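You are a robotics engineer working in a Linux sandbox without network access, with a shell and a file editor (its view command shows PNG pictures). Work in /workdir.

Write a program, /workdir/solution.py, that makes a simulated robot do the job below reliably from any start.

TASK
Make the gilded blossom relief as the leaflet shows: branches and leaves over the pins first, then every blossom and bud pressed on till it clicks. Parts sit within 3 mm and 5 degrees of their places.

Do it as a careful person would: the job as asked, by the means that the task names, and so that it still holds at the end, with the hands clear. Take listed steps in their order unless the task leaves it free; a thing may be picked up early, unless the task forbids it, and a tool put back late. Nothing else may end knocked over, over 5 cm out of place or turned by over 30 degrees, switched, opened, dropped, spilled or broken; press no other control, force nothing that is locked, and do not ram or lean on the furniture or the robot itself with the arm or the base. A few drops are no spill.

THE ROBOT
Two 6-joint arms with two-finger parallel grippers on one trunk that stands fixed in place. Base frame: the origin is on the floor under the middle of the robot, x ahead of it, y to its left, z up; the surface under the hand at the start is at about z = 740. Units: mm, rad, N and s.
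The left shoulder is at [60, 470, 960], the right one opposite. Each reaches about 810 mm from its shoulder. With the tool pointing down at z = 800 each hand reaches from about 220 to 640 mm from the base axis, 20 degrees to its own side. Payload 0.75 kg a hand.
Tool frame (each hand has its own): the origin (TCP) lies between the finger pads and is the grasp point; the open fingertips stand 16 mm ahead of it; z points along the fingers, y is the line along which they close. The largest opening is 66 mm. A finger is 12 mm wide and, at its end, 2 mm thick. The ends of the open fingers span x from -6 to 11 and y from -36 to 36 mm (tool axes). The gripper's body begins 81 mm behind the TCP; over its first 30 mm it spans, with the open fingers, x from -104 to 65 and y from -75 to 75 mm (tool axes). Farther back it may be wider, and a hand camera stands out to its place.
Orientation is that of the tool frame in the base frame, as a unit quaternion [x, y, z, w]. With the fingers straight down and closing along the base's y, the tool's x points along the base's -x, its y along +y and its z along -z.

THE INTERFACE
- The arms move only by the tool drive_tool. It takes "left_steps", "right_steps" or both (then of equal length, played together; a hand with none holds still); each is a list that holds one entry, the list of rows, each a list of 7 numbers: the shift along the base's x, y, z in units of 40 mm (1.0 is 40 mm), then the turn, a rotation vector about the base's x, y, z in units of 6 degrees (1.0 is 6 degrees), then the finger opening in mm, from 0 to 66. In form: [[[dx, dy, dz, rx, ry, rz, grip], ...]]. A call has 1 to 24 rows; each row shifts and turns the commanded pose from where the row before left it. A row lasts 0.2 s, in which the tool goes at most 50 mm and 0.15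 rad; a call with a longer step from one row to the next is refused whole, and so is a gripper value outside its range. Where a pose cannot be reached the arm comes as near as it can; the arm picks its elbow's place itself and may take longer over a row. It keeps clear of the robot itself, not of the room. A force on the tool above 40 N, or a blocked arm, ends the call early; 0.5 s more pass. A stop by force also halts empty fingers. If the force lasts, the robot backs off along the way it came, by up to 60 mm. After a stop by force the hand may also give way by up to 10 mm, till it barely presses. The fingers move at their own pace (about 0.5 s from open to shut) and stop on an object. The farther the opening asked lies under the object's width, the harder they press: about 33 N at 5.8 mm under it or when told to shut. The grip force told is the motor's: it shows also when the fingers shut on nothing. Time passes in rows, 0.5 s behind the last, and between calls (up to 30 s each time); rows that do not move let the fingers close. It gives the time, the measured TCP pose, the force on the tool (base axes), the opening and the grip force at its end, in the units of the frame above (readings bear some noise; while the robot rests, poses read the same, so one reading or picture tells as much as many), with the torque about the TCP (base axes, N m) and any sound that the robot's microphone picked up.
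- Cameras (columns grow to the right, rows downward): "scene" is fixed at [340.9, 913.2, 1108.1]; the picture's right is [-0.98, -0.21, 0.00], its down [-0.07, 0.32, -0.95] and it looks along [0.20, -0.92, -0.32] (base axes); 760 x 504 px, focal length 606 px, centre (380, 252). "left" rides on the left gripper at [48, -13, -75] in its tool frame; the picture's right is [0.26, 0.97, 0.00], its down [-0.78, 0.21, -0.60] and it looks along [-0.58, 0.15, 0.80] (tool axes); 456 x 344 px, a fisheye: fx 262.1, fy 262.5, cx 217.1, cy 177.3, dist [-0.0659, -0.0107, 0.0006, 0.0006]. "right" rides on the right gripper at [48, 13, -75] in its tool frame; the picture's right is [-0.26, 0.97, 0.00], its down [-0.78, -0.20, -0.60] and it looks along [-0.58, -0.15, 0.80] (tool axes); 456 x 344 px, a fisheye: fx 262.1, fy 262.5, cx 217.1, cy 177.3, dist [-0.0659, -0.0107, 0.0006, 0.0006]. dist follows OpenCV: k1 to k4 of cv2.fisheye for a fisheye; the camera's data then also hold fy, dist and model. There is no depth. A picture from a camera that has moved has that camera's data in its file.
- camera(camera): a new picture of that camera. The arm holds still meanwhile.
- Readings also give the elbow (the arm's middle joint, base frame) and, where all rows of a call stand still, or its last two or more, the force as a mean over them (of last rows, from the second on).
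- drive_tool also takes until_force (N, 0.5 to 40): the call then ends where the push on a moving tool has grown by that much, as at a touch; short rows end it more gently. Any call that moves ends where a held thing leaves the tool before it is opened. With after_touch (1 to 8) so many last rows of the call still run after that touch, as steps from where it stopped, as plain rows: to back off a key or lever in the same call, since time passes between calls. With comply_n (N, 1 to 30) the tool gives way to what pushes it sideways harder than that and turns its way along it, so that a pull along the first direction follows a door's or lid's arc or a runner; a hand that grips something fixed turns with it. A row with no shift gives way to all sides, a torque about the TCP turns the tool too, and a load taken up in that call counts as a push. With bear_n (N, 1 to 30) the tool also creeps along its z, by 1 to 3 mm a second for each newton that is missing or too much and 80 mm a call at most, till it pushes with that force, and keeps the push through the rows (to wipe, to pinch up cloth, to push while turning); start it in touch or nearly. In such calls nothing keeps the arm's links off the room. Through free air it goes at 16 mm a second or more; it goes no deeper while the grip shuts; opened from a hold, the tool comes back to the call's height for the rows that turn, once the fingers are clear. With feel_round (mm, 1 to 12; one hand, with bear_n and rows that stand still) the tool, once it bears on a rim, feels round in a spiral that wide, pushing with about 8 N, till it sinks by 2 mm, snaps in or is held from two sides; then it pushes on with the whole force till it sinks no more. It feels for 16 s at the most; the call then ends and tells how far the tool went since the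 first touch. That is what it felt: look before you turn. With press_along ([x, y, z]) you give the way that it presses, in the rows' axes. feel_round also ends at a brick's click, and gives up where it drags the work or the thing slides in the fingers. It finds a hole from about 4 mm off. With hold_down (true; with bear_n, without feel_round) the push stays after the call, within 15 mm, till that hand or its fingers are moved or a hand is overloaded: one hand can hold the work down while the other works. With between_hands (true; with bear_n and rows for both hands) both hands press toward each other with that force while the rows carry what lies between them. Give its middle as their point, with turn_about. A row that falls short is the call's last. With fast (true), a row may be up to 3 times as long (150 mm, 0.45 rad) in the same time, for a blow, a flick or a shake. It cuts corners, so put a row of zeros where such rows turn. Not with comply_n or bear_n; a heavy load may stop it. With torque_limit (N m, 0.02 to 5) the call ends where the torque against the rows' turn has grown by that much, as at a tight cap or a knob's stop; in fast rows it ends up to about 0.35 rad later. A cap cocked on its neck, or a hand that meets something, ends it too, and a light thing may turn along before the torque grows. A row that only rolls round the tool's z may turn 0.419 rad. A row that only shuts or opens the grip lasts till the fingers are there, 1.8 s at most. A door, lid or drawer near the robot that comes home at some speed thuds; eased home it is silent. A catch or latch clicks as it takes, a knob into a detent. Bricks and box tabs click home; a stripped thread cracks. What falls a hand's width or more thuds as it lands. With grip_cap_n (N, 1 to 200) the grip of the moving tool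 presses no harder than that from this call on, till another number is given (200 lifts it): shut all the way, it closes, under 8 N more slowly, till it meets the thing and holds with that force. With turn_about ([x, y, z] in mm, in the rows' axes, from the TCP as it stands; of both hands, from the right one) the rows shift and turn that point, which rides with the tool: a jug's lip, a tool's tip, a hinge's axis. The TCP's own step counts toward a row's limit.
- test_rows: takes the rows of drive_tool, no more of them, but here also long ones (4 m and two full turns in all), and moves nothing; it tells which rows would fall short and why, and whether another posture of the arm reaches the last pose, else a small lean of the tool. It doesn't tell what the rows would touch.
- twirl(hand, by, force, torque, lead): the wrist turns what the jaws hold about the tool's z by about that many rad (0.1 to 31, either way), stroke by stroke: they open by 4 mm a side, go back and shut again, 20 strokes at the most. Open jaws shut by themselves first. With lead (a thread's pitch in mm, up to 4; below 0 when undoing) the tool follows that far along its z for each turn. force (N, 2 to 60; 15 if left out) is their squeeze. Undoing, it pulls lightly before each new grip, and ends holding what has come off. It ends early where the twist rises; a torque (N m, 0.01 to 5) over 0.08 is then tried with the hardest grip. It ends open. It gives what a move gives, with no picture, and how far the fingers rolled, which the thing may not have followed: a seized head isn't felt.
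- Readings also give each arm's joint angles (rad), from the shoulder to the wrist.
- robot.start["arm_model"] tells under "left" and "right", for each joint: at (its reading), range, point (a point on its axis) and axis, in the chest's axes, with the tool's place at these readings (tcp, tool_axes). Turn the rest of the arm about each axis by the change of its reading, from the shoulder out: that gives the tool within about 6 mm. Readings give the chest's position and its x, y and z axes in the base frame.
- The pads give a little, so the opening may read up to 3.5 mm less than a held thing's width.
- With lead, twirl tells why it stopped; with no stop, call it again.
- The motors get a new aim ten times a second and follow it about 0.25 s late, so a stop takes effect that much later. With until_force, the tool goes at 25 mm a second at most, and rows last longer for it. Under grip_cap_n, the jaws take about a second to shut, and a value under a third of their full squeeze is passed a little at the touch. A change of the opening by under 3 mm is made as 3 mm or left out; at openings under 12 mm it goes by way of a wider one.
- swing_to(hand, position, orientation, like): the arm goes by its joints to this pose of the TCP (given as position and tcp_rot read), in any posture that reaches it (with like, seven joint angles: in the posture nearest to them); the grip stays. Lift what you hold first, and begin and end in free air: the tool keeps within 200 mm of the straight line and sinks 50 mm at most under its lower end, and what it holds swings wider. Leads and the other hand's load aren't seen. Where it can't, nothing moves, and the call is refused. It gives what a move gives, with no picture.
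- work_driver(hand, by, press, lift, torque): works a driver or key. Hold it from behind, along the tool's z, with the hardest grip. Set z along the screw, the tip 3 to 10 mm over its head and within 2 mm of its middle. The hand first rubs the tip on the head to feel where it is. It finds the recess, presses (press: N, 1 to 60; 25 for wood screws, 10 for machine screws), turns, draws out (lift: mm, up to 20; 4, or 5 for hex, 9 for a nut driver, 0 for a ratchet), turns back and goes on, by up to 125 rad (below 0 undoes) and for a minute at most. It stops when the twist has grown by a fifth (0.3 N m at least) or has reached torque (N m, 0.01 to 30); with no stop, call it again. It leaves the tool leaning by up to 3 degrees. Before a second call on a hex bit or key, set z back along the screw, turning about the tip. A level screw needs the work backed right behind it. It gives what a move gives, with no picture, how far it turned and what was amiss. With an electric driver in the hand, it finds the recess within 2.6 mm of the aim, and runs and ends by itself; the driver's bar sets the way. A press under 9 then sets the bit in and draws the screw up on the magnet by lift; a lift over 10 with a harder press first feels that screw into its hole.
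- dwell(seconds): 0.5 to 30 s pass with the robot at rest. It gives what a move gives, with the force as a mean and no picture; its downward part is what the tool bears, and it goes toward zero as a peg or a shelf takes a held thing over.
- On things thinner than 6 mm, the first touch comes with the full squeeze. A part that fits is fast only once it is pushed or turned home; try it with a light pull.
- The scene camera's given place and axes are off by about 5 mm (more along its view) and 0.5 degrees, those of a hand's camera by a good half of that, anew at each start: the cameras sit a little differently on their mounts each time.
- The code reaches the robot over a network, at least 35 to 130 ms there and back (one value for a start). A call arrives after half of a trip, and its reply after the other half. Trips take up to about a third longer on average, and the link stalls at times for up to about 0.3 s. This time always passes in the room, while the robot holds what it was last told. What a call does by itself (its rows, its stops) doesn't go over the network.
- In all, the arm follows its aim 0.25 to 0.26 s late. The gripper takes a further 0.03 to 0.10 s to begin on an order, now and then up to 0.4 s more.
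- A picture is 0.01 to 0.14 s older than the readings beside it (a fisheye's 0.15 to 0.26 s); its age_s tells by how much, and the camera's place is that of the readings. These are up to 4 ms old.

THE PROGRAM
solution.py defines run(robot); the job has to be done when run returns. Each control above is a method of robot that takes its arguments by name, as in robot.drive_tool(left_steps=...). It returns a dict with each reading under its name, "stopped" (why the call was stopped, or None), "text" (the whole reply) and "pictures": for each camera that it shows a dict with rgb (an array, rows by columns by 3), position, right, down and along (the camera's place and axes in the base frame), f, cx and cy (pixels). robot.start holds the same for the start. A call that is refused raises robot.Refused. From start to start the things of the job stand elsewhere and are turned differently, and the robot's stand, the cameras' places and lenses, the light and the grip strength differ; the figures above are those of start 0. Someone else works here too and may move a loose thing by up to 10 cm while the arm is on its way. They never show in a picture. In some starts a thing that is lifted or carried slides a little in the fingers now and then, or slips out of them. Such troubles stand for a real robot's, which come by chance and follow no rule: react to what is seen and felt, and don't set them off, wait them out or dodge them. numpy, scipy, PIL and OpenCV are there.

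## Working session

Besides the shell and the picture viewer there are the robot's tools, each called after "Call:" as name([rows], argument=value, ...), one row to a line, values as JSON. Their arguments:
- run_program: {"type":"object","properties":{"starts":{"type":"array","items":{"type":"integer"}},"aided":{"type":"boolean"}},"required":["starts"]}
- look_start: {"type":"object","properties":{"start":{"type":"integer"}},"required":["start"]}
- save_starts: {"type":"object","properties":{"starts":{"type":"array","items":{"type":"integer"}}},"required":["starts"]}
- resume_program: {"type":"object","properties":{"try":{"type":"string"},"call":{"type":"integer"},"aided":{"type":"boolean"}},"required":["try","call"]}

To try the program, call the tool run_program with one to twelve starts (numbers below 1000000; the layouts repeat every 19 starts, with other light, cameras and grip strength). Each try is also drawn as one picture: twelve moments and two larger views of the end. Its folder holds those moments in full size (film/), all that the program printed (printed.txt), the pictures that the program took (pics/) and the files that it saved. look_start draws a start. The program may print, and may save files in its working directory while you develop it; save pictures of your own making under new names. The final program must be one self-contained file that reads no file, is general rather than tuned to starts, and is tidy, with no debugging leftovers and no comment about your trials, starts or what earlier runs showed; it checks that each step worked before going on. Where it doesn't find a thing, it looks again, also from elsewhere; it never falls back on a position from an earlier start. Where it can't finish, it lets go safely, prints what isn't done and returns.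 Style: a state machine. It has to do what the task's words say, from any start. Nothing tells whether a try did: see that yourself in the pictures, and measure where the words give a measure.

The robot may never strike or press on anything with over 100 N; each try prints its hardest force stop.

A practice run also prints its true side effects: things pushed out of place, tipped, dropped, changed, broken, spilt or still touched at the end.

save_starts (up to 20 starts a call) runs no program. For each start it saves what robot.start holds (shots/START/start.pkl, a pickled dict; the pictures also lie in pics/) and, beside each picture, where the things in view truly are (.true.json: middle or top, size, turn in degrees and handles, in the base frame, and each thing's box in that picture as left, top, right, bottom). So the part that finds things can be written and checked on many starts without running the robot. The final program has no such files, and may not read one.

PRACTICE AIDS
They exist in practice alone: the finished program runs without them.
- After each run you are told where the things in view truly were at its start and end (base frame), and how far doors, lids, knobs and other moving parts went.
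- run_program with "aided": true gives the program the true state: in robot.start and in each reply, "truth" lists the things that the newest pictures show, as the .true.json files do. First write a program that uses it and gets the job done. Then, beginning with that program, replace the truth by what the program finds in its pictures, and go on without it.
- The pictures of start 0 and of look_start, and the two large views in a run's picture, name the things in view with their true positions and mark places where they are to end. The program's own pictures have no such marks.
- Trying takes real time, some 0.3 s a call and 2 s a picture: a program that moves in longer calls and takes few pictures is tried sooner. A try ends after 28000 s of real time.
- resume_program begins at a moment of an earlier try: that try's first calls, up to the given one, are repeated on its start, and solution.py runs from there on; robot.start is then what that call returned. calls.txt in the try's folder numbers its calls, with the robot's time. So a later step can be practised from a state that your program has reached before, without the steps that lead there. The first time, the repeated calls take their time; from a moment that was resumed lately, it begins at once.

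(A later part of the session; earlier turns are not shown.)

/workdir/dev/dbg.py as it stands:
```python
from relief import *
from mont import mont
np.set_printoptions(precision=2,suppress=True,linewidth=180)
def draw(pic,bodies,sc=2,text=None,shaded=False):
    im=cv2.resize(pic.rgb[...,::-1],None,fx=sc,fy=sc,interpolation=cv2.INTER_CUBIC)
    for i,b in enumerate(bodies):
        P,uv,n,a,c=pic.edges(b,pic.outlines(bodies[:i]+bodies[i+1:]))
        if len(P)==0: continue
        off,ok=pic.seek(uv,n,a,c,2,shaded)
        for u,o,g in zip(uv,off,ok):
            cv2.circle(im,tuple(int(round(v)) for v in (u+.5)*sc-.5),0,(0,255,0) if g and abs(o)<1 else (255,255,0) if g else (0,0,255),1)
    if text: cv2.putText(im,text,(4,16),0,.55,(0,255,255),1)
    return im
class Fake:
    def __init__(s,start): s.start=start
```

```bash
cd /workdir/dev; cat src/g_job.py
```

```text
# ---------------------------------------------------------------- the job

WORK_POSE = 360, -32, -np.pi / 2
CLEAR = 68.
MOST_SETBACKS = 12
ROSETTE_FLATS = 33.3
SWEEPS = [(-.8, 0), (-1.5, 0), (-1.2, .8), (-1.2, -.8), (-2.2, 0)]
STEPS = [BRANCHES, [LEAF], [WHITE, PINK, BUD]]
FIRST_VIEWS = [(370, 300), (560, 300), (480, 480), (340, 110)]
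MORE_VIEWS = [(660, 200), (640, 420), (330, 480), (480, 200), (600, 40), (260, 250), (450, 600), (440, 370)]


class Dropped(Exception):
    """The part has left the fingers."""


class Job:
    """A state machine: each method from `calibrate` on is a state and returns the next one."""

    def __init__(self, robot):
        self.arms = [Arm(robot, side) for side in ('left', 'right')]
        self.scene = Scene(self.arms)
        self.planner = Planner(self.scene, self.arms)
        self.arm = self.errand = self.stroke = self.home = self.trouble = None
        self.hold = None
        self.panel = None   # the panel's pose as the working hand saw it last
        self.seat = None    # the held part's goal in the panel's axes
        self.step, self.setbacks, self.misses = 0, 0, 0

    def run(self):
        state = self.calibrate
        while state:
            try:
                state = state()
            except Dropped:
                state = self.recover

    # -------- moving and looking

    def use(self, arm):
        for other in self.arms:
            if other is not arm:
                self.park(other)
        self.arm = arm

    def park(self, arm):
        if not arm.parked:
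            self.arm, point = arm, (300, 560 * arm.sign, 960)
            self.travel(frame(pointing(arm.bearing(point), 0), point))
            arm.parked = True

    def check_hold(self):
        if self.hold and self.arm.opening < 3:
            raise Dropped

    def rise(self, height):
        """Goes straight up till the fingertips and what they hold are that high over the table."""
        tool = self.arm.tool()
        lowest = min(apply(tool, TIP)[2], np.inf if self.hold is None else (tool @ self.hold.pose)[2, 3])
        if lowest < self.scene.table + height - 5:
            self.arm.move([shift(0, 0, self.scene.table + height - lowest) @ tool])
            self.check_hold()

    def travel(self, goal):
        self.rise(CLEAR)
        self.arm.move(self.arm.route(goal))
        self.check_hold()

    def settle(self, goal, tolerance, point=TIP, askew=.03):
        """Brings a point of the tool onto its goal, in free air; tells whether it came near."""
        for _ in range(4):
            miss, turn = self.arm.miss(goal, point), norm(logm(goal[:3, :3].T @ self.arm.tool()[:3, :3]))
            if norm(miss) > 12 or turn > askew:
                self.arm.move([goal])
            elif norm(miss * (1, 1, .5)) > tolerance:
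                self.arm.nudge(miss, point)
            self.check_hold()
            if self.arm.halted:
                return False
        return norm(self.arm.miss(goal, point)) < tolerance + 3

    def look(self):
        return self.scene.view(self.arm, self.arm.photograph())

    def look_at(self, target, distance, swing=0., roll=0., least_tilt=0.):
        """Looks with the tool pointing at a target, leaning no more than the reach needs."""
        arm, target = self.arm, np.array([*target[:2], self.scene.table + 10])
        for tilt in np.arange(least_tilt, .9, .03):
            turn = pointing(arm.bearing(target) + swing, tilt) @ rz(roll)
            tool = frame(turn, target - distance * turn[:, 2])
            if arm.stretch(tool) < REACH - 10:
                break
        if self.hold is None:
            arm.grip = OPEN
        self.travel(tool)
        return self.look()

    def nearer_arm(self, point):
        return min(self.arms, key=lambda arm: norm((point[:2] - arm.shoulder[:2])) - 80 * (arm is self.arm))

    def find_panel(self, view=None):
        """Finds the panel in a view, or else from higher up and from other sides."""
        targets = [self.scene.panel[:2, 3]] * 2 + [(450, 0), (560, 0), (380, 120), (380, -120)]
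        for number, target in enumerate([None] * (view is not None) + targets):
            if target is not None:
                view = self.look_at(target, 260, roll=.5 * (number % 3 - 1))
            if self.scene.find_panel(view, self.in_hand()):
                self.panel = view.panel
                return target is None
        self.trouble = 'the panel is not to be found'
        return False

    def in_hand(self):
        return [] if self.hold is None else [(self.errand.kind.solids, self.arm.fingers @ self.hold.pose)]

    def missing(self):
        """The kinds of which fewer parts are known than there are open places."""
        return [kind for kind in KINDS if sum(part.kind is kind for part in self.scene.parts)
                < sum(place.kind is kind and place.filled is None for place in self.scene.places)]

    def scan(self, target, kinds=KINDS, distance=200, roll=0.):
        view = self.look_at(target, distance, roll=roll)
        self.scene.find_panel(view, anywhere=False)
        self.scene.find_parts(view, target, 240, kinds)

    def setback(self, state):
        self.setbacks += 1
        return state

    def grip_flats(self, tool):
        """A rosette gripped over its corners twists in the fingers, so the hand turns till it closes on two flats."""
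        arm, part, width = self.arm, self.errand.part, self.errand.grip.width
        columns = self.planner.columns(part)
        ways = [[part.pose @ frame(rz(turn * sense)) @ inv(part.pose) @ tool for turn in (15 * DEG, 30 * DEG)]
                for sense in (1, -1)]
        for turned in min(ways, key=lambda way: self.planner.cost(arm, way[-1], width, columns)):
            if arm.opening < ROSETTE_FLATS + .8 or self.planner.cost(arm, turned, width, columns) == np.inf:
                break
            arm.set_grip(width + 12)
            self.settle(shift(0, 0, 7) @ turned, 2)
            self.settle(turned, 1)
            arm.set_grip(0)

    # -------- getting the part onto its pins

    def outward(self):
        """Level axes at the hand: away from the shoulder, and across."""
        return rz(self.arm.bearing(self.arm.tool()[:3, 3]))

    def held_at(self, height, out=0., across=0.):
        """The tool's pose with the part's underside over its seat, that high over the table."""
        return shift(self.outward() @ [out, across, height - self.seat[2, 3]]) @ self.panel @ self.seat @ inv(self.hold.pose)

    def held_now(self):
        """The held part's pose in the panel's axes."""
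        return inv(self.panel) @ self.arm.tool() @ self.hold.pose

    def height(self):
        return self.held_now()[2, 3]

    def off_seat(self):
        """How far the held part is from over its seat: outward and across."""
        return (self.outward().T @ self.panel[:3, :3] @ (self.held_now() - self.seat)[:3, 3])[:2]

    def step_to(self, *where):
        point = self.hold.pose[:3, 3]
        self.arm.nudge(self.arm.miss(self.held_at(*where), point), point, free=False)
        self.check_hold()

    def descend(self, height, out=0., across=0.):
        """Lets the part down in short steps till it is at the height or rests on something; tells which."""
        forces = []
        while self.height() > height + .7 and len(forces) < 9:
            before = self.height()
            self.step_to(max(before - 2.5, height - .5), out, across)
            forces.append(self.arm.force[2])
            if before - self.height() < 1.3 and forces[-1] > min(*forces, 3) + 2.5:
                break
        return self.height() < height + 1

    def pass_ledge(self, ledge, out, across):
        """Lets the part down inward of its seat; if it comes to rest on the ledge, sweeps it outward till it drops."""
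        for _ in range(7 * (not self.descend(ledge - 3.7, out, across))):
            out = max(self.off_seat()[0] + 1, out + .4)
            self.step_to(self.height() - (.6 if self.arm.force[2] > 7 else 1.5), out, across)
            if self.height() < ledge - 2.7 or self.off_seat()[0] > 2.3:
                break
        return self.height() < ledge - 2.7

    def press_till_click(self, forces, point):
        """Presses harder and harder, unless the hand slides off."""
        start = apply(self.arm.tool(), point)
        for force in forces:
            if self.arm.clicked or norm((apply(self.arm.tool(), point) - start) * (1, 1, .4)) > 3.5:
                break
            self.arm.press(force, point)
        self.arm.press(0)

    def lift_off(self):
        self.arm.press(0)
        self.rise(PIN_TOP + 12)

    def let_go(self):
        self.arm.press(0)
        self.hold = None
        self.arm.set_grip(self.errand.grip.width + 12)
        self.rise(CLEAR)

    # -------- the states

    def calibrate(self):
        for arm in self.arms:
            self.use(arm)
            self.find_panel()
            if self.trouble:
                return self.finish
            for distance, swing, roll, tilt in ((140, -.4, 0, .2), (130, .5, -.3, 0), (130, 0, .6, .5)):
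                self.find_panel(self.look_at(self.scene.panel[:2, 3], distance, swing * arm.sign, roll * arm.sign, tilt))
            for x, y in FIRST_VIEWS:
                self.scan((x, y * arm.sign))
        self.scene.settle_waists()
        return self.search if self.missing() else self.plan_pull

    def search(self):
        """Looks for missing parts all over the table."""
        roll = .6 * ((self.setbacks + 1) % 3 - 1)
        sides = self.arms[::-1] if self.missing()[0] in CLICKING else self.arms
        for arm, (x, y) in product(sides, MORE_VIEWS + FIRST_VIEWS):
            if not self.missing():
                break
            self.use(arm)
            self.scan((x, y * arm.sign), self.missing(), 170, roll)
        self.setbacks += 3 * bool(self.missing())
        return self.plan_pull

    def plan_pull(self):
        """The far pins are out of reach, so the panel is drawn nearer, once nothing lies in its way."""
        goal = flat(*WORK_POSE[:2], self.scene.table, WORK_POSE[2])
        if self.trouble or self.setbacks > MOST_SETBACKS or distance_left(self.scene.panel, goal) < 20:
            return self.choose
        self.stroke = self.planner.pull(goal)
        if self.stroke is None:
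            return self.choose
        way = self.stroke.poses + way_between(self.stroke.poses[-1], goal)
        in_the_way, self.errand = self.planner.clearing(way, self.setbacks)
        if self.errand:
            return self.pick
        return self.setback(self.choose) if in_the_way else self.slide

    def slide(self):
        stroke, scene = self.stroke, self.scene
        arm, before = stroke.arm, stroke.poses[0]
        after = self.plan_pull if stroke.pinched else self.plan_push
        self.use(arm)
        arm.grip = OPEN
        view = None if stroke.pinched else self.look_at(before[:2, 3], 160)
        self.travel(shift(0, 0, CLEAR) @ before @ stroke.tool)
        if not self.find_panel(view or self.look()) or distance_left(self.panel, before) > 12:
            return self.setback(after)
        if self.home is None:
            self.home = scene.panel
        tool, arm.grip = self.panel @ stroke.tool, PIN_OPENING * stroke.pinched
        if not (self.settle(shift(0, 0, 22) @ tool, 2) and self.settle(tool, 1.5)):
            return self.setback(after)
        arm.set_grip(0)
        move = stroke.move * (1 + (not stroke.pinched) * PUSH_GAP / norm(stroke.move))
        for share in [*np.linspace(0, 1, int(norm(move) / 15) + 2)[1:], 1]:
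            miss = arm.miss(shift(move * share) @ tool)
            if arm.halted or norm(miss) > 50 or (stroke.pinched and not 3 < arm.opening < 10):
                break
            arm.nudge(miss * min(1, 25 / norm(miss)), free=False)
        arm.press(0)
        gone = -arm.miss(tool) - (move - stroke.move)
        if stroke.pinched:
            arm.set_grip(PIN_OPENING)
        else:
            arm.nudge(-4 * move / norm(move))
        scene.loosen_panel(8, .08, slid(before, stroke.handle, gone)[-1])
        self.rise(CLEAR + 20)
        self.find_panel(self.look_at(scene.panel[:2, 3], 160))
        scene.carry_along(before)
        return after if distance_left(scene.panel, stroke.poses[-1]) < norm(move) / 2 else self.setback(after)

    def choose(self):
        """Picks the next errand of the leaflet's current step."""
        if self.setbacks > MOST_SETBACKS:
            self.trouble = self.trouble or 'too many tries in a row went wrong'
        if self.trouble:
            return self.put_back
        waiting = [[place for place in self.scene.places if place.kind is kind and place.filled is None]
                   for kind in STEPS[self.step]]
        if not any(waiting):
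            return self.inspect
        for places in filter(None, waiting):
            self.errand = self.planner.fitting(places, self.setbacks)
            if self.errand:
                return self.pick
        self.use(self.nearer_arm(self.scene.panel[:3, 3]))
        self.find_panel()
        for part in [part for part in self.scene.parts if part.kind in STEPS[self.step]]:
            self.use(self.nearer_arm(part.pose[:3, 3]))
            self.scan(part.pose[:2, 3], distance=140)
        return self.setback(self.search if self.missing() else self.plan_pull)

    def pick(self):
        errand, scene = self.errand, self.scene
        arm, part, grip = errand.arm, errand.part, errand.grip
        self.use(arm)
        for height, opening in ((CLEAR, OPEN), (26, grip.width + 14), (0, grip.width + 12)):
            tool = self.planner.best_turn(arm, part.kind, grip.tool, grip.width, part.pose, self.planner.columns(part))[1]
            if tool is None:
                return self.setback(self.plan_pull)
            arm.grip = opening
            if height == CLEAR:
                self.travel(shift(0, 0, height) @ tool)
            elif not (self.settle(shift(0, 0, max(height, 9)) @ tool, 2.5) and (height or self.settle(tool, 1))):
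                return self.setback(self.plan_pull)
            if height and not scene.refit(self.look(), part):
                scene.parts.remove(part)
                self.scan(part.pose[:2, 3])
                return self.setback(self.plan_pull)
        arm.set_grip(0)
        if part.kind is LEAF:
            self.grip_flats(tool)
        if not -7 < arm.opening - grip.width < 5 or arm.opening < 3:
            arm.set_grip(grip.width + 14)
            self.scan(part.pose[:2, 3], distance=140)
            return self.setback(self.plan_pull)
        self.hold = Hold(part.kind, inv(arm.tool()) @ part.pose)
        scene.parts.remove(part)
        self.misses = 0
        return self.carry if errand.place else self.set_down

    def carry(self):
        """Brings the part over its place, turned so that the hand has most room."""
        arm, place = self.arm, self.errand.place
        self.panel = self.scene.panel
        tool = self.planner.best_turn(arm, place.kind, inv(self.hold.pose), self.errand.grip.width, self.panel @ place.pose,
                                      self.planner.columns(place))[1]
        if tool is None or self.trouble or self.setbacks > MOST_SETBACKS:
            return self.setback(self.set_down)
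        self.seat = inv(self.panel) @ tool @ self.hold.pose
        self.travel(self.held_at(CLEAR))
        return self.align

    def align(self):
        """Sees the part and the panel in one picture, and comes down to just over the pins."""
        while True:
            planned, view = self.held_at(CLEAR), self.look()
            if not self.scene.fit_held(view, self.hold):
                return self.setback(self.set_down)
            if not self.find_panel(view):
                return self.setback(self.carry)
            change = untwist(inv(planned) @ self.held_at(CLEAR))
            if norm(change[:3]) > .12 or norm(change[3:]) > 10:
                return self.setback(self.carry)
            if self.height() < PIN_TOP + 14 and norm(change[:3]) < .04:
                unsure = self.hold.kind is BUD or (self.hold.kind in CLICKING and self.misses)
                return self.gauge if unsure and not self.hold.gauged else self.insert
            if not self.settle(self.held_at(PIN_TOP + 9), 1.5, self.hold.pose[:3, 3], .012):
                return self.setback(self.carry)

    def gauge(self):
        """Rests the socket's rim on the pin, which tells how deep the part really sits in the fingers."""
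        self.settle(self.held_at(PIN_TOP + 4, 0, 4.7), 1, self.hold.pose[:3, 3])
        if not self.descend(PIN_TOP - 5, 0, 4.7):
            self.hold.gauge(inv(self.arm.fingers)[:3, 3], np.clip(self.height() - PIN_TOP, -4, 4))
        self.lift_off()
        return self.insert

    def insert(self):
        """Threads the part onto its pins."""
        kind, point = self.hold.kind, self.hold.pose[:3, 3]
        out, across = SWEEPS[self.misses % len(SWEEPS)]
        self.arm.clicked = False
        self.settle(self.held_at(PIN_TOP + 6, out, across), 1.5, point, .012)
        self.settle(self.held_at(PIN_TOP + 3, out, across), .6, point)
        self.scene.loosen_panel(1, .005)
        if not self.pass_ledge(PIN_TOP, out, across):
            return self.withdraw
        if kind in CLICKING:
            self.descend(SHOULDER + 2.5)
        elif self.pass_ledge(SHOULDER, out - .3, across):
            self.descend(FACE)
        else:
            return self.withdraw
        return self.fasten

    def fasten(self):
        """Sees that the part sits square on its pins, presses it on if it clicks, and lets go."""
        arm, kind, place = self.arm, self.hold.kind, self.errand.place
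        if not arm.clicked:
            view = self.look()
            if not (self.scene.fit_held(view, self.hold) and self.find_panel(view)):
                return self.withdraw
            error = inv(self.seat) @ self.held_now()
            if (norm(error[:2, 3]) > 3 or error[2, 3] > (5 if kind in CLICKING else 3) or lean_of(error) > 6 * DEG
                    or (abs(yaw_of(error)) > 3 * DEG and kind is not BUD)):
                return self.withdraw
        if kind in CLICKING:
            self.press_till_click((7, 12, 17, 22, 27), self.hold.pose[:3, 3])
            if not arm.clicked and norm(self.off_seat()) > 3:
                return self.withdraw
        place.filled, place.clicked = self.held_now(), arm.clicked
        self.let_go()
        return self.check

    def withdraw(self):
        self.lift_off()
        self.misses += 1
        return self.setback(self.align if self.misses < 6 else self.set_down)

    def check(self):
        """Sees whether the part that was let go sits in its place."""
        place = self.errand.place
        self.arm.set_grip(OPEN)
        view = self.look()
        self.find_panel(view)
        if not self.scene.check_place(view, place):
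            view = self.look_at(apply(self.scene.panel, place.pose[:3, 3]), 110, roll=.4)
            self.find_panel(view)
            if not self.scene.check_place(view, place):
                return self.setback(self.reopen)
        if place.kind in CLICKING and not place.clicked:
            return self.press_home
        self.setbacks = 0
        return self.choose

    def press_home(self):
        """Presses a blossom that hasn't clicked in the fingers with the shut fingertips."""
        arm, place = self.arm, self.errand.place
        top = apply(self.panel @ place.filled, [0, 0, place.kind.discs[0, 3]])
        tools = [Grip(top, arm.bearing(top), tilt, top[2] - 5 * np.sin(tilt), 0).tool for tilt in TILTS[:4]]
        tool = next((tool for tool in tools if arm.reaches(tool)), tools[-1])
        arm.grip, arm.clicked = 0, False
        self.travel(shift(0, 0, 30) @ tool)
        self.find_panel(self.look())
        tool = shift(apply(self.panel @ place.filled, [0, 0, place.kind.discs[0, 3]]) - top) @ tool
        if self.settle(shift(0, 0, 8) @ tool, 1.5) and self.settle(shift(0, 0, 2.5) @ tool, .7):
            arm.nudge(arm.miss(shift(0, 0, -1) @ tool), free=False)
            self.press_till_click((8, 16, 22, 28, 33, 37), TIP)
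        place.clicked = arm.clicked
        self.rise(CLEAR + 10)
        self.setbacks += not place.clicked
        return self.check if self.setbacks <= MOST_SETBACKS else self.choose

    def reopen(self):
        """A part that doesn't sit right counts as loose again."""
        place = self.errand.place
        part = Part(place.kind, self.scene.panel @ place.filled)
        place.filled, place.clicked = None, False
        self.step = min(self.step, next(n for n, kinds in enumerate(STEPS) if place.kind in kinds))
        self.scene.parts.append(part)
        return self.plan_pull

    def set_down(self):
        errand, arm, scene = self.errand, self.arm, self.scene
        columns, tool = self.planner.columns(), None
        spots = self.planner.free_spots(errand.part, arm, arm, [scene.panel])
        for spot in [errand.spot] * (errand.spot is not None) + list(islice(spots, 40)):
            tool = self.planner.best_turn(arm, errand.kind, inv(self.hold.pose), errand.grip.width, spot, columns)[1]
            if tool is not None:
                break
        if tool is None:
            spot = errand.part.pose
            tool = spot @ errand.grip.tool
        spot = tool @ self.hold.pose
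        self.travel(shift(0, 0, CLEAR) @ tool)
        scene.fit_held(self.look(), self.hold)
        tool = spot @ inv(self.hold.pose)
        self.settle(shift(0, 0, 8) @ tool, 2.5)
        for height in (3, -1.5):
            arm.nudge(arm.miss(shift(0, 0, height) @ tool), free=False)
        self.check_hold()
        self.let_go()
        part = Part(errand.kind, spot)
        arm.set_grip(OPEN)
        if scene.refit(self.look(), part):
            scene.parts.append(part)
        else:
            self.scan(spot[:2, 3], [errand.kind], 140)
        return self.plan_pull

    def recover(self):
        """Looks for a dropped part where it fell."""
        below = apply(self.arm.tool(), TIP)
        self.hold = None
        self.scene.loosen_panel(1, .005)
        self.scan(below[:2], [self.errand.kind], 170)
        return self.setback(self.plan_pull)

    def inspect(self):
        """Before the next step, sees that all that has been fitted still sits right."""
        scene = self.scene
        unseen = [place for place in scene.places if place.filled is not None]
        for u in (-70, 70):
            view = self.look_at(apply(scene.panel, [u, 0, 0]), 150)
            if self.find_panel(view):
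                unseen = [place for place in unseen if not scene.check_place(view, place)]
        for place in unseen:
            view = self.look_at(apply(scene.panel, place.pose[:3, 3]), 110, roll=-.4)
            if not (self.find_panel(view) and scene.check_place(view, place)):
                self.errand = Errand(self.arm, Part(place.kind, scene.panel @ place.filled), GRIPS[place.kind][0], place)
                return self.check
        self.step += 1
        return self.choose if self.step < len(STEPS) else self.put_back

    def put_back(self):
        self.setbacks = 0
        return self.plan_push

    def plan_push(self):
        """Pushes the panel back to where it lay."""
        if self.home is None or self.setbacks > 3 or distance_left(self.scene.panel, self.home) < 20:
            return self.finish
        self.stroke = self.planner.push(self.home)
        if self.stroke is None or self.planner.clearing(self.stroke.poses, 0)[0]:
            return self.finish
        return self.slide

    def finish(self):
        for arm in self.arms:
            self.park(arm)
        undone = [str(place) for place in self.scene.places
                  if place.filled is None or (place.kind in CLICKING and not place.clicked)]
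        print('Not done, as %s: %s.' % (self.trouble, ', '.join(undone)) if undone else 'The relief is made.')


def run(robot):
    Job(robot).run()
```

```bash
cd /workdir/dev; cat tracer.py sol_trace.py build.py
```

```text
"""dev only: logs what the job does"""
import pickle,time,copy,sys,os
from dbg import *
import relief as R
from rec import Rec,folder
STATES='calibrate search plan_pull slide choose pick carry align gauge insert fasten withdraw check press_home reopen set_down recover inspect put_back plan_push finish'.split()
f2=lambda v,n=1:'['+' '.join('%.*f'%(n,x) for x in np.ravel(v))+']'
six=lambda P:f2(untwist(P)*[57.3,57.3,57.3,1,1,1])
class T: job=None; rec=None; k=0; fits=[]; nudges=[]; ms=[]; out=None
def log(*a): print(*a,file=T.out,flush=True)
def wrapm(cls,name,after=None,before=None):
    f=getattr(cls,name)
    def g(s,*a,**k):
        b=before(s,*a,**k) if before else None
        r=f(s,*a,**k)
        if after: after(s,r,b,*a,**k)
        return r
    g.__name__=name; setattr(cls,name,g)
def mark(view,body,shaded=False): view.marks=getattr(view,'marks',[])+[(body,shaded)]
def flush():
    v=getattr(T,'view',None)
    if v is not None:
        m=getattr(v,'marks',[]); cv2.imwrite('v%03d.jpg'%v.k,draw(v.picture,[b for b,_ in m],text='%d %s'%(v.k,v.state),shaded=any(s for _,s in m)),[1,88]); T.view=None
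def install():
    def st(name):
        def b(j): T.state=name; name in('choose','plan_pull','plan_push','recover','align','press_home','check') and not os.path.exists('ck/%d.pkl'%T.rec.n) and checkpoint(j,name); e=j.errand; log('%s #%d t%.0f sb%d'%(name.upper(),T.rec.n,T.rec.last['clock'],j.setbacks),*([e.arm.side,e.kind.name,f2(e.part.pose[:3,3],0),'tilt %.0f'%(e.grip.tilt/DEG),'->',e.place or f2(e.spot[:2,3],0)] if name=='pick' else [j.stroke.arm.side,j.stroke.handle,f2(j.stroke.move,0),'from',f2(j.scene.state[24:]*[1,1,1,57.3]),'expect',f2(j.stroke.poses[-1][:2,3]),round(yaw_of(j.stroke.poses[-1])/DEG),'tilt %.0f'%(180-lean_of(j.stroke.tool)/DEG)] if name=='slide' else []))
        wrapm(R.Job,name,before=b)
    for n in STATES+getattr(T,'more',[]):
        if hasattr(R.Job,n): st(n)
    def a(s,v,b,*x): flush(); T.k+=1; v.k=T.k; v.state=T.state; v.call=T.rec.n; T.view=v
    wrapm(R.Scene,'view',a)
    def a(s,r,b,view,others=(),anywhere=True):
        if r: mark(view,(s.relief(),inv(view.camera)@view.panel))
        if not r or b is None or apart(b,view.panel)>2 or T.state in('calibrate','slide') or T.last.score<.75: log('  v%d panel'%view.k,r,'%.2f %d'%(T.last.score,T.last.agreeing),f2(s.state[24:]*[1,1,1,57.3]),six(inv(b)@view.panel) if r else '',f2(view.arm.errors[:6]/DEG) if T.state=='calibrate' else '')
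    wrapm(R.Scene,'find_panel',a,lambda s,*x,**k:setattr(T,'last',Match(None,None)) or s.panel)
    def a(s,r,b,*x,**k): T.last=max(T.last,r,key=lambda m:m.merit)
    wrapm(R.Scene,'fit_panel',a)
    def a(s,r,b,*x,**k): T.m=r; T.ms.append(r)
    wrapm(R.Picture,'match',a)
    def a(s,r,b,view,*x,**k):
        for p in r: mark(view,(p.kind.solids,inv(view.camera)@p.pose))
        log('  v%d parts'%view.k,' '.join(p.kind.name[:2] for p in r),'missing',[k.name[:2] for k in T.job.missing()],len(s.parts))
    wrapm(R.Scene,'find_parts',a)
    def a(s,r,b,view,part): mark(view,(part.kind.solids,T.m.pose)); log('  v%d refit'%view.k,r,'%.2f %d'%(T.m.score,T.m.agreeing),six(inv(b)@part.pose))
    wrapm(R.Scene,'refit',a,lambda s,v,p:p.pose)
    def a(s,r,b,view,hold):
        m=max(T.ms,key=lambda m:m.merit); P=view.arm.fingers@hold.pose; kind=hold.kind
        mark(view,(kind.solids,P),True); log('  v%d held %.2f %d w%.1f%s'%(view.k,m.score,m.agreeing,view.arm.opening,'*'*(len(T.ms)>1)),six(inv(b)@hold.pose))
        T.fits.append(dict(what='held',state=T.state,k=view.k,call=view.call,kind=kind.name,pose=P,before=view.arm.fingers@b,fingers=view.arm.fingers,opening=view.arm.opening,panel=inv(view.camera)@s.panel,filled=[p.filled for p in s.places],seat=T.job.seat))
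    wrapm(R.Scene,'fit_held',a,lambda s,v,h:setattr(T,'ms',[]) or h.pose)
    wrapm(R.Hold,'gauge',lambda s,r,b,eye,by:log('    gauged %.1f'%by))
    def a(s,r,b,view,place):
        if view.panel is None: return
        P=inv(view.camera)@view.panel; e=inv(P@place.pose)@T.m.pose; e=frame(rz(-round(yaw_of(e)/place.kind.period)*place.kind.period))@e if 0 else e@frame(rz(-round(yaw_of(e)/place.kind.period)*place.kind.period))
        if T.state!='inspect': mark(view,(place.kind.solids,T.m.pose))
        if T.state!='inspect' or not r: log('  v%d check'%view.k,place,r,'%.2f %d'%(T.m.score,T.m.agreeing),six(e))
        T.fits.append(dict(what='check',k=view.k,call=view.call,kind=place.kind.name,place=s.places.index(place),good=r,pose=T.m.pose,error=e,score=T.m.score,fingers=view.arm.fingers,opening=view.arm.opening,panel=P,filled=[p.filled for p in s.places]))
    wrapm(R.Scene,'check_place',a)
    def where(j):
        if j.hold is None or j.seat is None: return ''
        e=inv(j.panel)@j.arm.tool()@j.hold.pose; d=j.panel[:3,:3]@(e[:3,3]-j.seat[:3,3]); d=rz(-j.arm.bearing(j.arm.tool()[:3,3]))@d
        return f2([d[0],d[1],e[2,3]])
    def a(s,r,b,step,point=TIP,free=True,**k):
        T.nudges.append(dict(side=s.side,state=T.state,free=free,step=step,went=apply(s.tool(),point)-b[0],angles=b[1],aim=b[2],angles1=s.angles,aim1=s.aim,point=point,force=s.force,call=T.rec.n))
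        if T.state in('insert','gauge'): T.trail.append(where(T.job)+('' if free else 'F%.0f'%s.force[2]))
        if T.state=='slide' and not free: T.trail.append(f2(s.force,0)+'w%.0f'%s.opening)
    wrapm(R.Arm,'nudge',a,lambda s,step,point=TIP,*x,**k:(apply(s.tool(),point),s.angles,s.aim))
    def a(s,r,b,force,point=TIP):
        if force: T.trail.append('P%d%s%s%s'%(force,where(T.job),f2(s.force,0),'!' if s.clicked else ''))
        elif T.trail: log('   ',*T.trail); T.trail=[]
    wrapm(R.Arm,'press',a)
    wrapm(R.Job,'let_go',before=lambda s:s.errand.place and T.state=='fasten' and T.trail.append('end'+where(s)))
    def a(s,r,b,goal,tol,point=TIP,*x):
        if not r: log('    settle failed',f2(s.arm.miss(goal,point)),s.arm.halted,f2(s.arm.force))
    wrapm(R.Job,'settle',a)
    def a(s,r,b,w):
        if w==0: log('    shut',s.opening)
    wrapm(R.Arm,'set_grip',a)
    T.trail=[]; T.state='start'
class Pk(pickle.Pickler):
    def persistent_id(s,o):
        if isinstance(o,R.Kind): return ('k',o.name)
        if isinstance(o,Rec): return ('r',)
class Un(pickle.Unpickler):
    def persistent_load(s,i): return T.rec if i[0]=='r' else {k.name:k for k in R.KINDS+[R.PANEL]}[i[1]]
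def checkpoint(j,name):
    os.makedirs('ck',exist_ok=True); Pk(open('ck/%d.pkl'%T.rec.n,'wb')).dump((j,name,T.k))
def restore(run,call):
    import glob
    j,name,T.k=Un(open(folder(run)+'/ck/%d.pkl'%call,'rb')).load(); T.rec.n=T.rec.first=call
    for a in j.arms: a.errors=j.scene.state[j.scene.share[a]]
    new=R.Job.__new__(R.Job); return j,name
def go(j,state):
    first=j.calibrate; j.calibrate=lambda:(delattr(j,'calibrate'),getattr(j,state))[1]; j.run()
def run(robot,setup=None,resume=None):
    T.out=open('trace.txt','w'); install(); T.rec=Rec(robot,log); t=time.time()
    if resume: T.job,name=restore(*resume); setup=setup or (lambda j:go(j,name))
    else: T.job=R.Job(T.rec)
    try:
        (setup or R.Job.run)(T.job)
    finally:
        flush(); T.rec.save(); pickle.dump((T.fits,T.nudges),open('fits.pkl','wb')); print('calls',T.rec.n,'views',T.k,'clock',T.rec.last['clock'],'cpu %.0f'%time.process_time(),'wall %.0f'%(time.time()-t))
import sys; sys.path.insert(0,'/workdir/dev')
from tracer import run
import glob,sys
s=''.join(open(f).read() for f in sorted(glob.glob('/workdir/dev/src/*.py')))
open('/workdir/dev/relief.py','w').write(s)
if len(sys.argv)>1: open('/workdir/solution.py','w').write(s)
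```

```bash
cd /workdir/dev; cat ed.py rec.py dbg.py ex.py tr sm.py mont.py; ls
```

```text
def sub(f,a,b):
    f='/workdir/dev/src/'+f; s=open(f).read(); assert s.count(a)==1,(f,a,s.count(a)); open(f,'w').write(s.replace(a,b))
def between(f,a,b,new):
    """replace from marker a up to (not including) marker b"""
    f='/workdir/dev/src/'+f; s=open(f).read(); assert s.count(a)==1,(f,a,s.count(a)); i=s.index(a); j=s.index(b,i+1) if b else len(s); open(f,'w').write(s[:i]+new+s[j:])
"""dev only: wraps the robot, records everything"""
import pickle,time,glob,cv2,numpy as np
def folder(run):
    return '/workdir/runs/'+run if isinstance(run,str) else glob.glob('/workdir/runs/%03d_*'%run)[0]
class Lazy(dict):
    def __missing__(s,k):
        if k!='rgb': raise KeyError(k)
        return cv2.imread(s['file'])[...,::-1].copy()
def load(run):
    import os
    log=pickle.load(open(folder(run)+'/log.pkl','rb'))
    files=sorted(glob.glob(folder(run)+'/pics/*.png'),key=lambda f:int(os.path.basename(f).split('_')[0]))
    todo=[(r,cam) for name,k,r in log for cam,p in r.get('pictures',{}).items() if 'rgb' not in p]
    for (r,cam),f in zip(todo[::-1],files[::-1]):
        assert cam in f; r['pictures'][cam]=Lazy(r['pictures'][cam],file=f)
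    return log
class Rec:
    def __init__(s,robot,say=print):
        s.say=say; s.first=0
        s.robot=robot; s.start=robot.start; s.Refused=robot.Refused; s.log=[('start',None,robot.start)]; s.last=robot.start; s.n=0; s.truth=robot.start.get('truth')
    def __getattr__(s,name):
        f=getattr(s.robot,name)
        def call(**k):
            r=f(**k); s.n+=1; s.truth=r.get('truth') or s.truth
            s.log.append((name,k,dict(r,truth=r.get('truth') if name=='camera' else None,pictures={c:{a:b for a,b in p.items() if a!='rgb'} for c,p in r.get('pictures',{}).items()})))
            if 'clock' in r: s.last=r
            extra=[l for l in r['text'].split('\n') if not l.startswith(('stops so far','stopped in','clock','left_','right_','chest','left joints','right joints'))]
            if name!='camera' and (extra or r['stopped']): s.say('   #%d'%s.n,name,r['stopped'],extra)
            return r
        return call
    def save(s): pickle.dump([s.log[0]]*s.first+s.log,open('log.pkl','wb'))
from relief import *
from mont import mont
np.set_printoptions(precision=2,suppress=True,linewidth=180)
def draw(pic,bodies,sc=2,text=None,shaded=False):
    im=cv2.resize(pic.rgb[...,::-1],None,fx=sc,fy=sc,interpolation=cv2.INTER_CUBIC)
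    for i,b in enumerate(bodies):
        P,uv,n,a,c=pic.edges(b,pic.outlines(bodies[:i]+bodies[i+1:]))
        if len(P)==0: continue
        off,ok=pic.seek(uv,n,a,c,2,shaded)
        for u,o,g in zip(uv,off,ok):
            cv2.circle(im,tuple(int(round(v)) for v in (u+.5)*sc-.5),0,(0,255,0) if g and abs(o)<1 else (255,255,0) if g else (0,0,255),1)
    if text: cv2.putText(im,text,(4,16),0,.55,(0,255,255),1)
    return im
class Fake:
    def __init__(s,start): s.start=start
from dbg import *
from rec import Rec
class Ex:
    def __init__(s,robot):
        s.r=Rec(robot); s.L,s.R=s.arms=[Arm(s.r,h) for h in('left','right')]; s.sc=Scene(s.arms); s.k=0
        for a in s.arms: s.sc.find_panel(s.sc.view(a,Picture(robot.start['pictures'][a.side])))
    def shot(s,v,bodies,text=''):
        s.k+=1; cv2.imwrite('v%02d.png'%s.k,draw(v.picture,bodies,text='%d %s'%(s.k,text)))
    def look(s,a,held=None,panel=True,tag=''):
        v=s.sc.view(a,a.photograph()); B=[]; v.held=None
        if held:
            kind,G=held; m=v.picture.match(kind.solids,a.fingers@G,spread(.08,.08,.1 if kind is not BUD else .001,3,3,2),widest=10)
            v.held=inv(a.fingers)@m.pose; B.append((kind.solids,m.pose)); u=untwist(inv(G)@v.held)
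            print(' held',round(m.score,2),m.agreeing,'d',np.degrees(u[:3]),u[3:],'sd',np.sqrt(np.diag(m.covariance))*[57,57,57,1,1,1])
        if panel:
            old=s.sc.panel
            if s.sc.find_panel(v,B):
                B.append((s.sc.relief(),inv(v.camera)@v.panel)); u=untwist(inv(s.sc.panel)@v.panel)
                print(' panel',round(v.match.score,2),v.match.agreeing,'local',np.degrees(u[:3]),u[3:],s.sc.state[24:]*[1,1,1,57.3],np.degrees(a.errors[:6]))
            else: print(' panel not seen')
        s.shot(v,B,tag); return v
    def go(s,a,T,tol=1.5,n=1,tag='go'):
        for i in range(n):
            a.move(a.route(T)); m=a.miss(T); u=untwist(inv(T)@a.tool())
            print(' ',tag,s.r.n,'miss',m,np.degrees(u[:3]),'F',a.force,'w',a.opening)
            if norm(m)<tol: break
    def at(s,a,p,heading=None,tilt=0):
        return frame(pointing(a.bearing(p) if heading is None else heading*DEG,tilt*DEG),p)
    def grip(s,a,w,**k):
        a.grip=w; r=a.drive([],rest=1,**k); print('  grip',s.r.n,a.opening,r[a.side+'_grip_force'])
    def calibrate(s,a):
        P=s.sc.panel[:3,3]
        for dx,dy,z,dh,t in ((-60,140,950,30,0),(-40,90,860,-25,20),(-90,60,850,35,10),(-10,130,850,0,25)):
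            p=np.array([P[0]+dx,P[1]+a.sign*dy,z]); T=frame(pointing(a.bearing(p)+a.sign*dh*DEG,t*DEG),p)
            while a.stretch(T)>580: T[:2,3]+=(a.shoulder-T[:3,3])[:2]*.01
            s.go(a,T); s.look(a)
    def survey(s,a):
        for x,y in ((330,330),(500,330),(560,420)):
            s.go(a,s.at(a,(x,a.sign*y,950),0)); v=s.look(a); seen=s.sc.find_parts(v,(x+80,a.sign*y),260); print([p.kind.name[:2] for p in seen])
    def park(s,a): s.go(a,s.at(a,(300,a.sign*560,960)))
#!/bin/bash
grep -vE "parts|refit True|^(PLAN_PULL|CHOOSE|CARRY|ALIGN|INSERT|FASTEN|CHECK|GAUGE)|heard: snap" /workdir/runs/$1*/trace.txt | cut -c1-400
import sys,glob,re,collections
for d in sorted(glob.glob('/workdir/runs/%s*'%sys.argv[1]),key=lambda d:(d[:18],int(d.split('start')[1]))):
    L=open(d+'/trace.txt').read().split('\n'); c=collections.Counter(); kind=None; ev=[]
    for l in L:
        w=l.split(' ')
        if l[:1].isupper():
            c[w[0]]+=1
            if w[0]=='PICK': kind=w[5][:2]
            if w[0] not in 'CALIBRATE PLAN_PULL CHOOSE PICK CARRY ALIGN INSERT FASTEN CHECK GAUGE SLIDE INSPECT PUT_BACK PLAN_PUSH FINISH SET_DOWN'.split(): ev.append('%s:%s%s'%(w[0][:4].lower(),kind,w[1] if w[0]!='WITHDRAW' else ''))
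        if 'refit False' in l: ev.append('refit-'+kind)
        if 'settle failed' in l: ev.append('settle')
        if 'held' in l and '*' in l: c['slid']+=1
        if ' check ' in l and 'False' in l: c['badcheck']+=1
    out=[]
    for e in ev:
        if out and out[-1][0]==e: out[-1][1]+=1
        else: out.append([e,1])
    print(d.split('/')[-1],'picks',c['PICK'],'down',c['SET_DOWN'],'slides',c['SLIDE'],'slid',c['slid'],'badcheck',c['badcheck'],' '.join(e+('*%d'%n if n>1 else '') for e,n in out)[:600])
import sys,glob,cv2,numpy as np
def mont(files,out='/workdir/dev/a.png',cols=3,sc=1.0,crop=None):
    ims=[]
    for f in files:
        i=cv2.imread(f) if isinstance(f,str) else f
        if crop: i=i[crop[1]:crop[3],crop[0]:crop[2]]
        i=cv2.resize(i,None,fx=sc,fy=sc,interpolation=cv2.INTER_CUBIC)
        if isinstance(f,str): cv2.putText(i,f.split('/')[-1],(4,14),0,.5,(0,255,0))
        ims.append(i)
    H=max(i.shape[0] for i in ims);W=max(i.shape[1] for i in ims)
    ims=[cv2.copyMakeBorder(i,0,H-i.shape[0],0,W-i.shape[1],0) for i in ims]
    while len(ims)%cols: ims.append(ims[0]*0)
    cv2.imwrite(out,np.vstack([np.hstack(ims[j:j+cols]) for j in range(0,len(ims),cols)]))
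if __name__=='__main__':
    mont(sys.argv[3:],cols=int(sys.argv[1]),sc=float(sys.argv[2]))
__pycache__
a.png
b.png
ba.py
ba2.py
build.py
data0.pkl
data0.py
dbg.py
e1.py
ed.py
ex.py
ex2.py
fing.py
fing2.py
fit0.pkl
fit0.py
fit1.pkl
fit1.py
fit2.py
geo.py
good_022.py
kin0.py
leaf.py
leaf2.py
leaflet0.png
leaflet1.png
leaflet10.png
leaflet11.png
leaflet12.png
leaflet13.png
leaflet14.png
leaflet15.png
leaflet16.png
leaflet17.png
leaflet18.png
leaflet2.png
leaflet3.png
leaflet4.png
leaflet5.png
leaflet6.png
leaflet7.png
leaflet8.png
leaflet9.png
m0.png
m1.png
m2.png
m3.png
m4.png
mont.py
off.py
ortho.py
parts.py
parts2.py
plot.py
rec.py
ref.png
relief.py
replay.py
sm.py
sol_trace.py
src
src_023
stiff.py
stiff2.py
t1.py
t2.py
t3.py
t4.py
t5.py
t6.py
t7.py
t8.py
t9.py
tr
tracer.py
truth.py
u1.py
u2.py
u3.pkl
u3.py
u4.py
u5.pkl
u5.py
u6.py
u7.py
vis0.py
vis1.py
xlib.py
```

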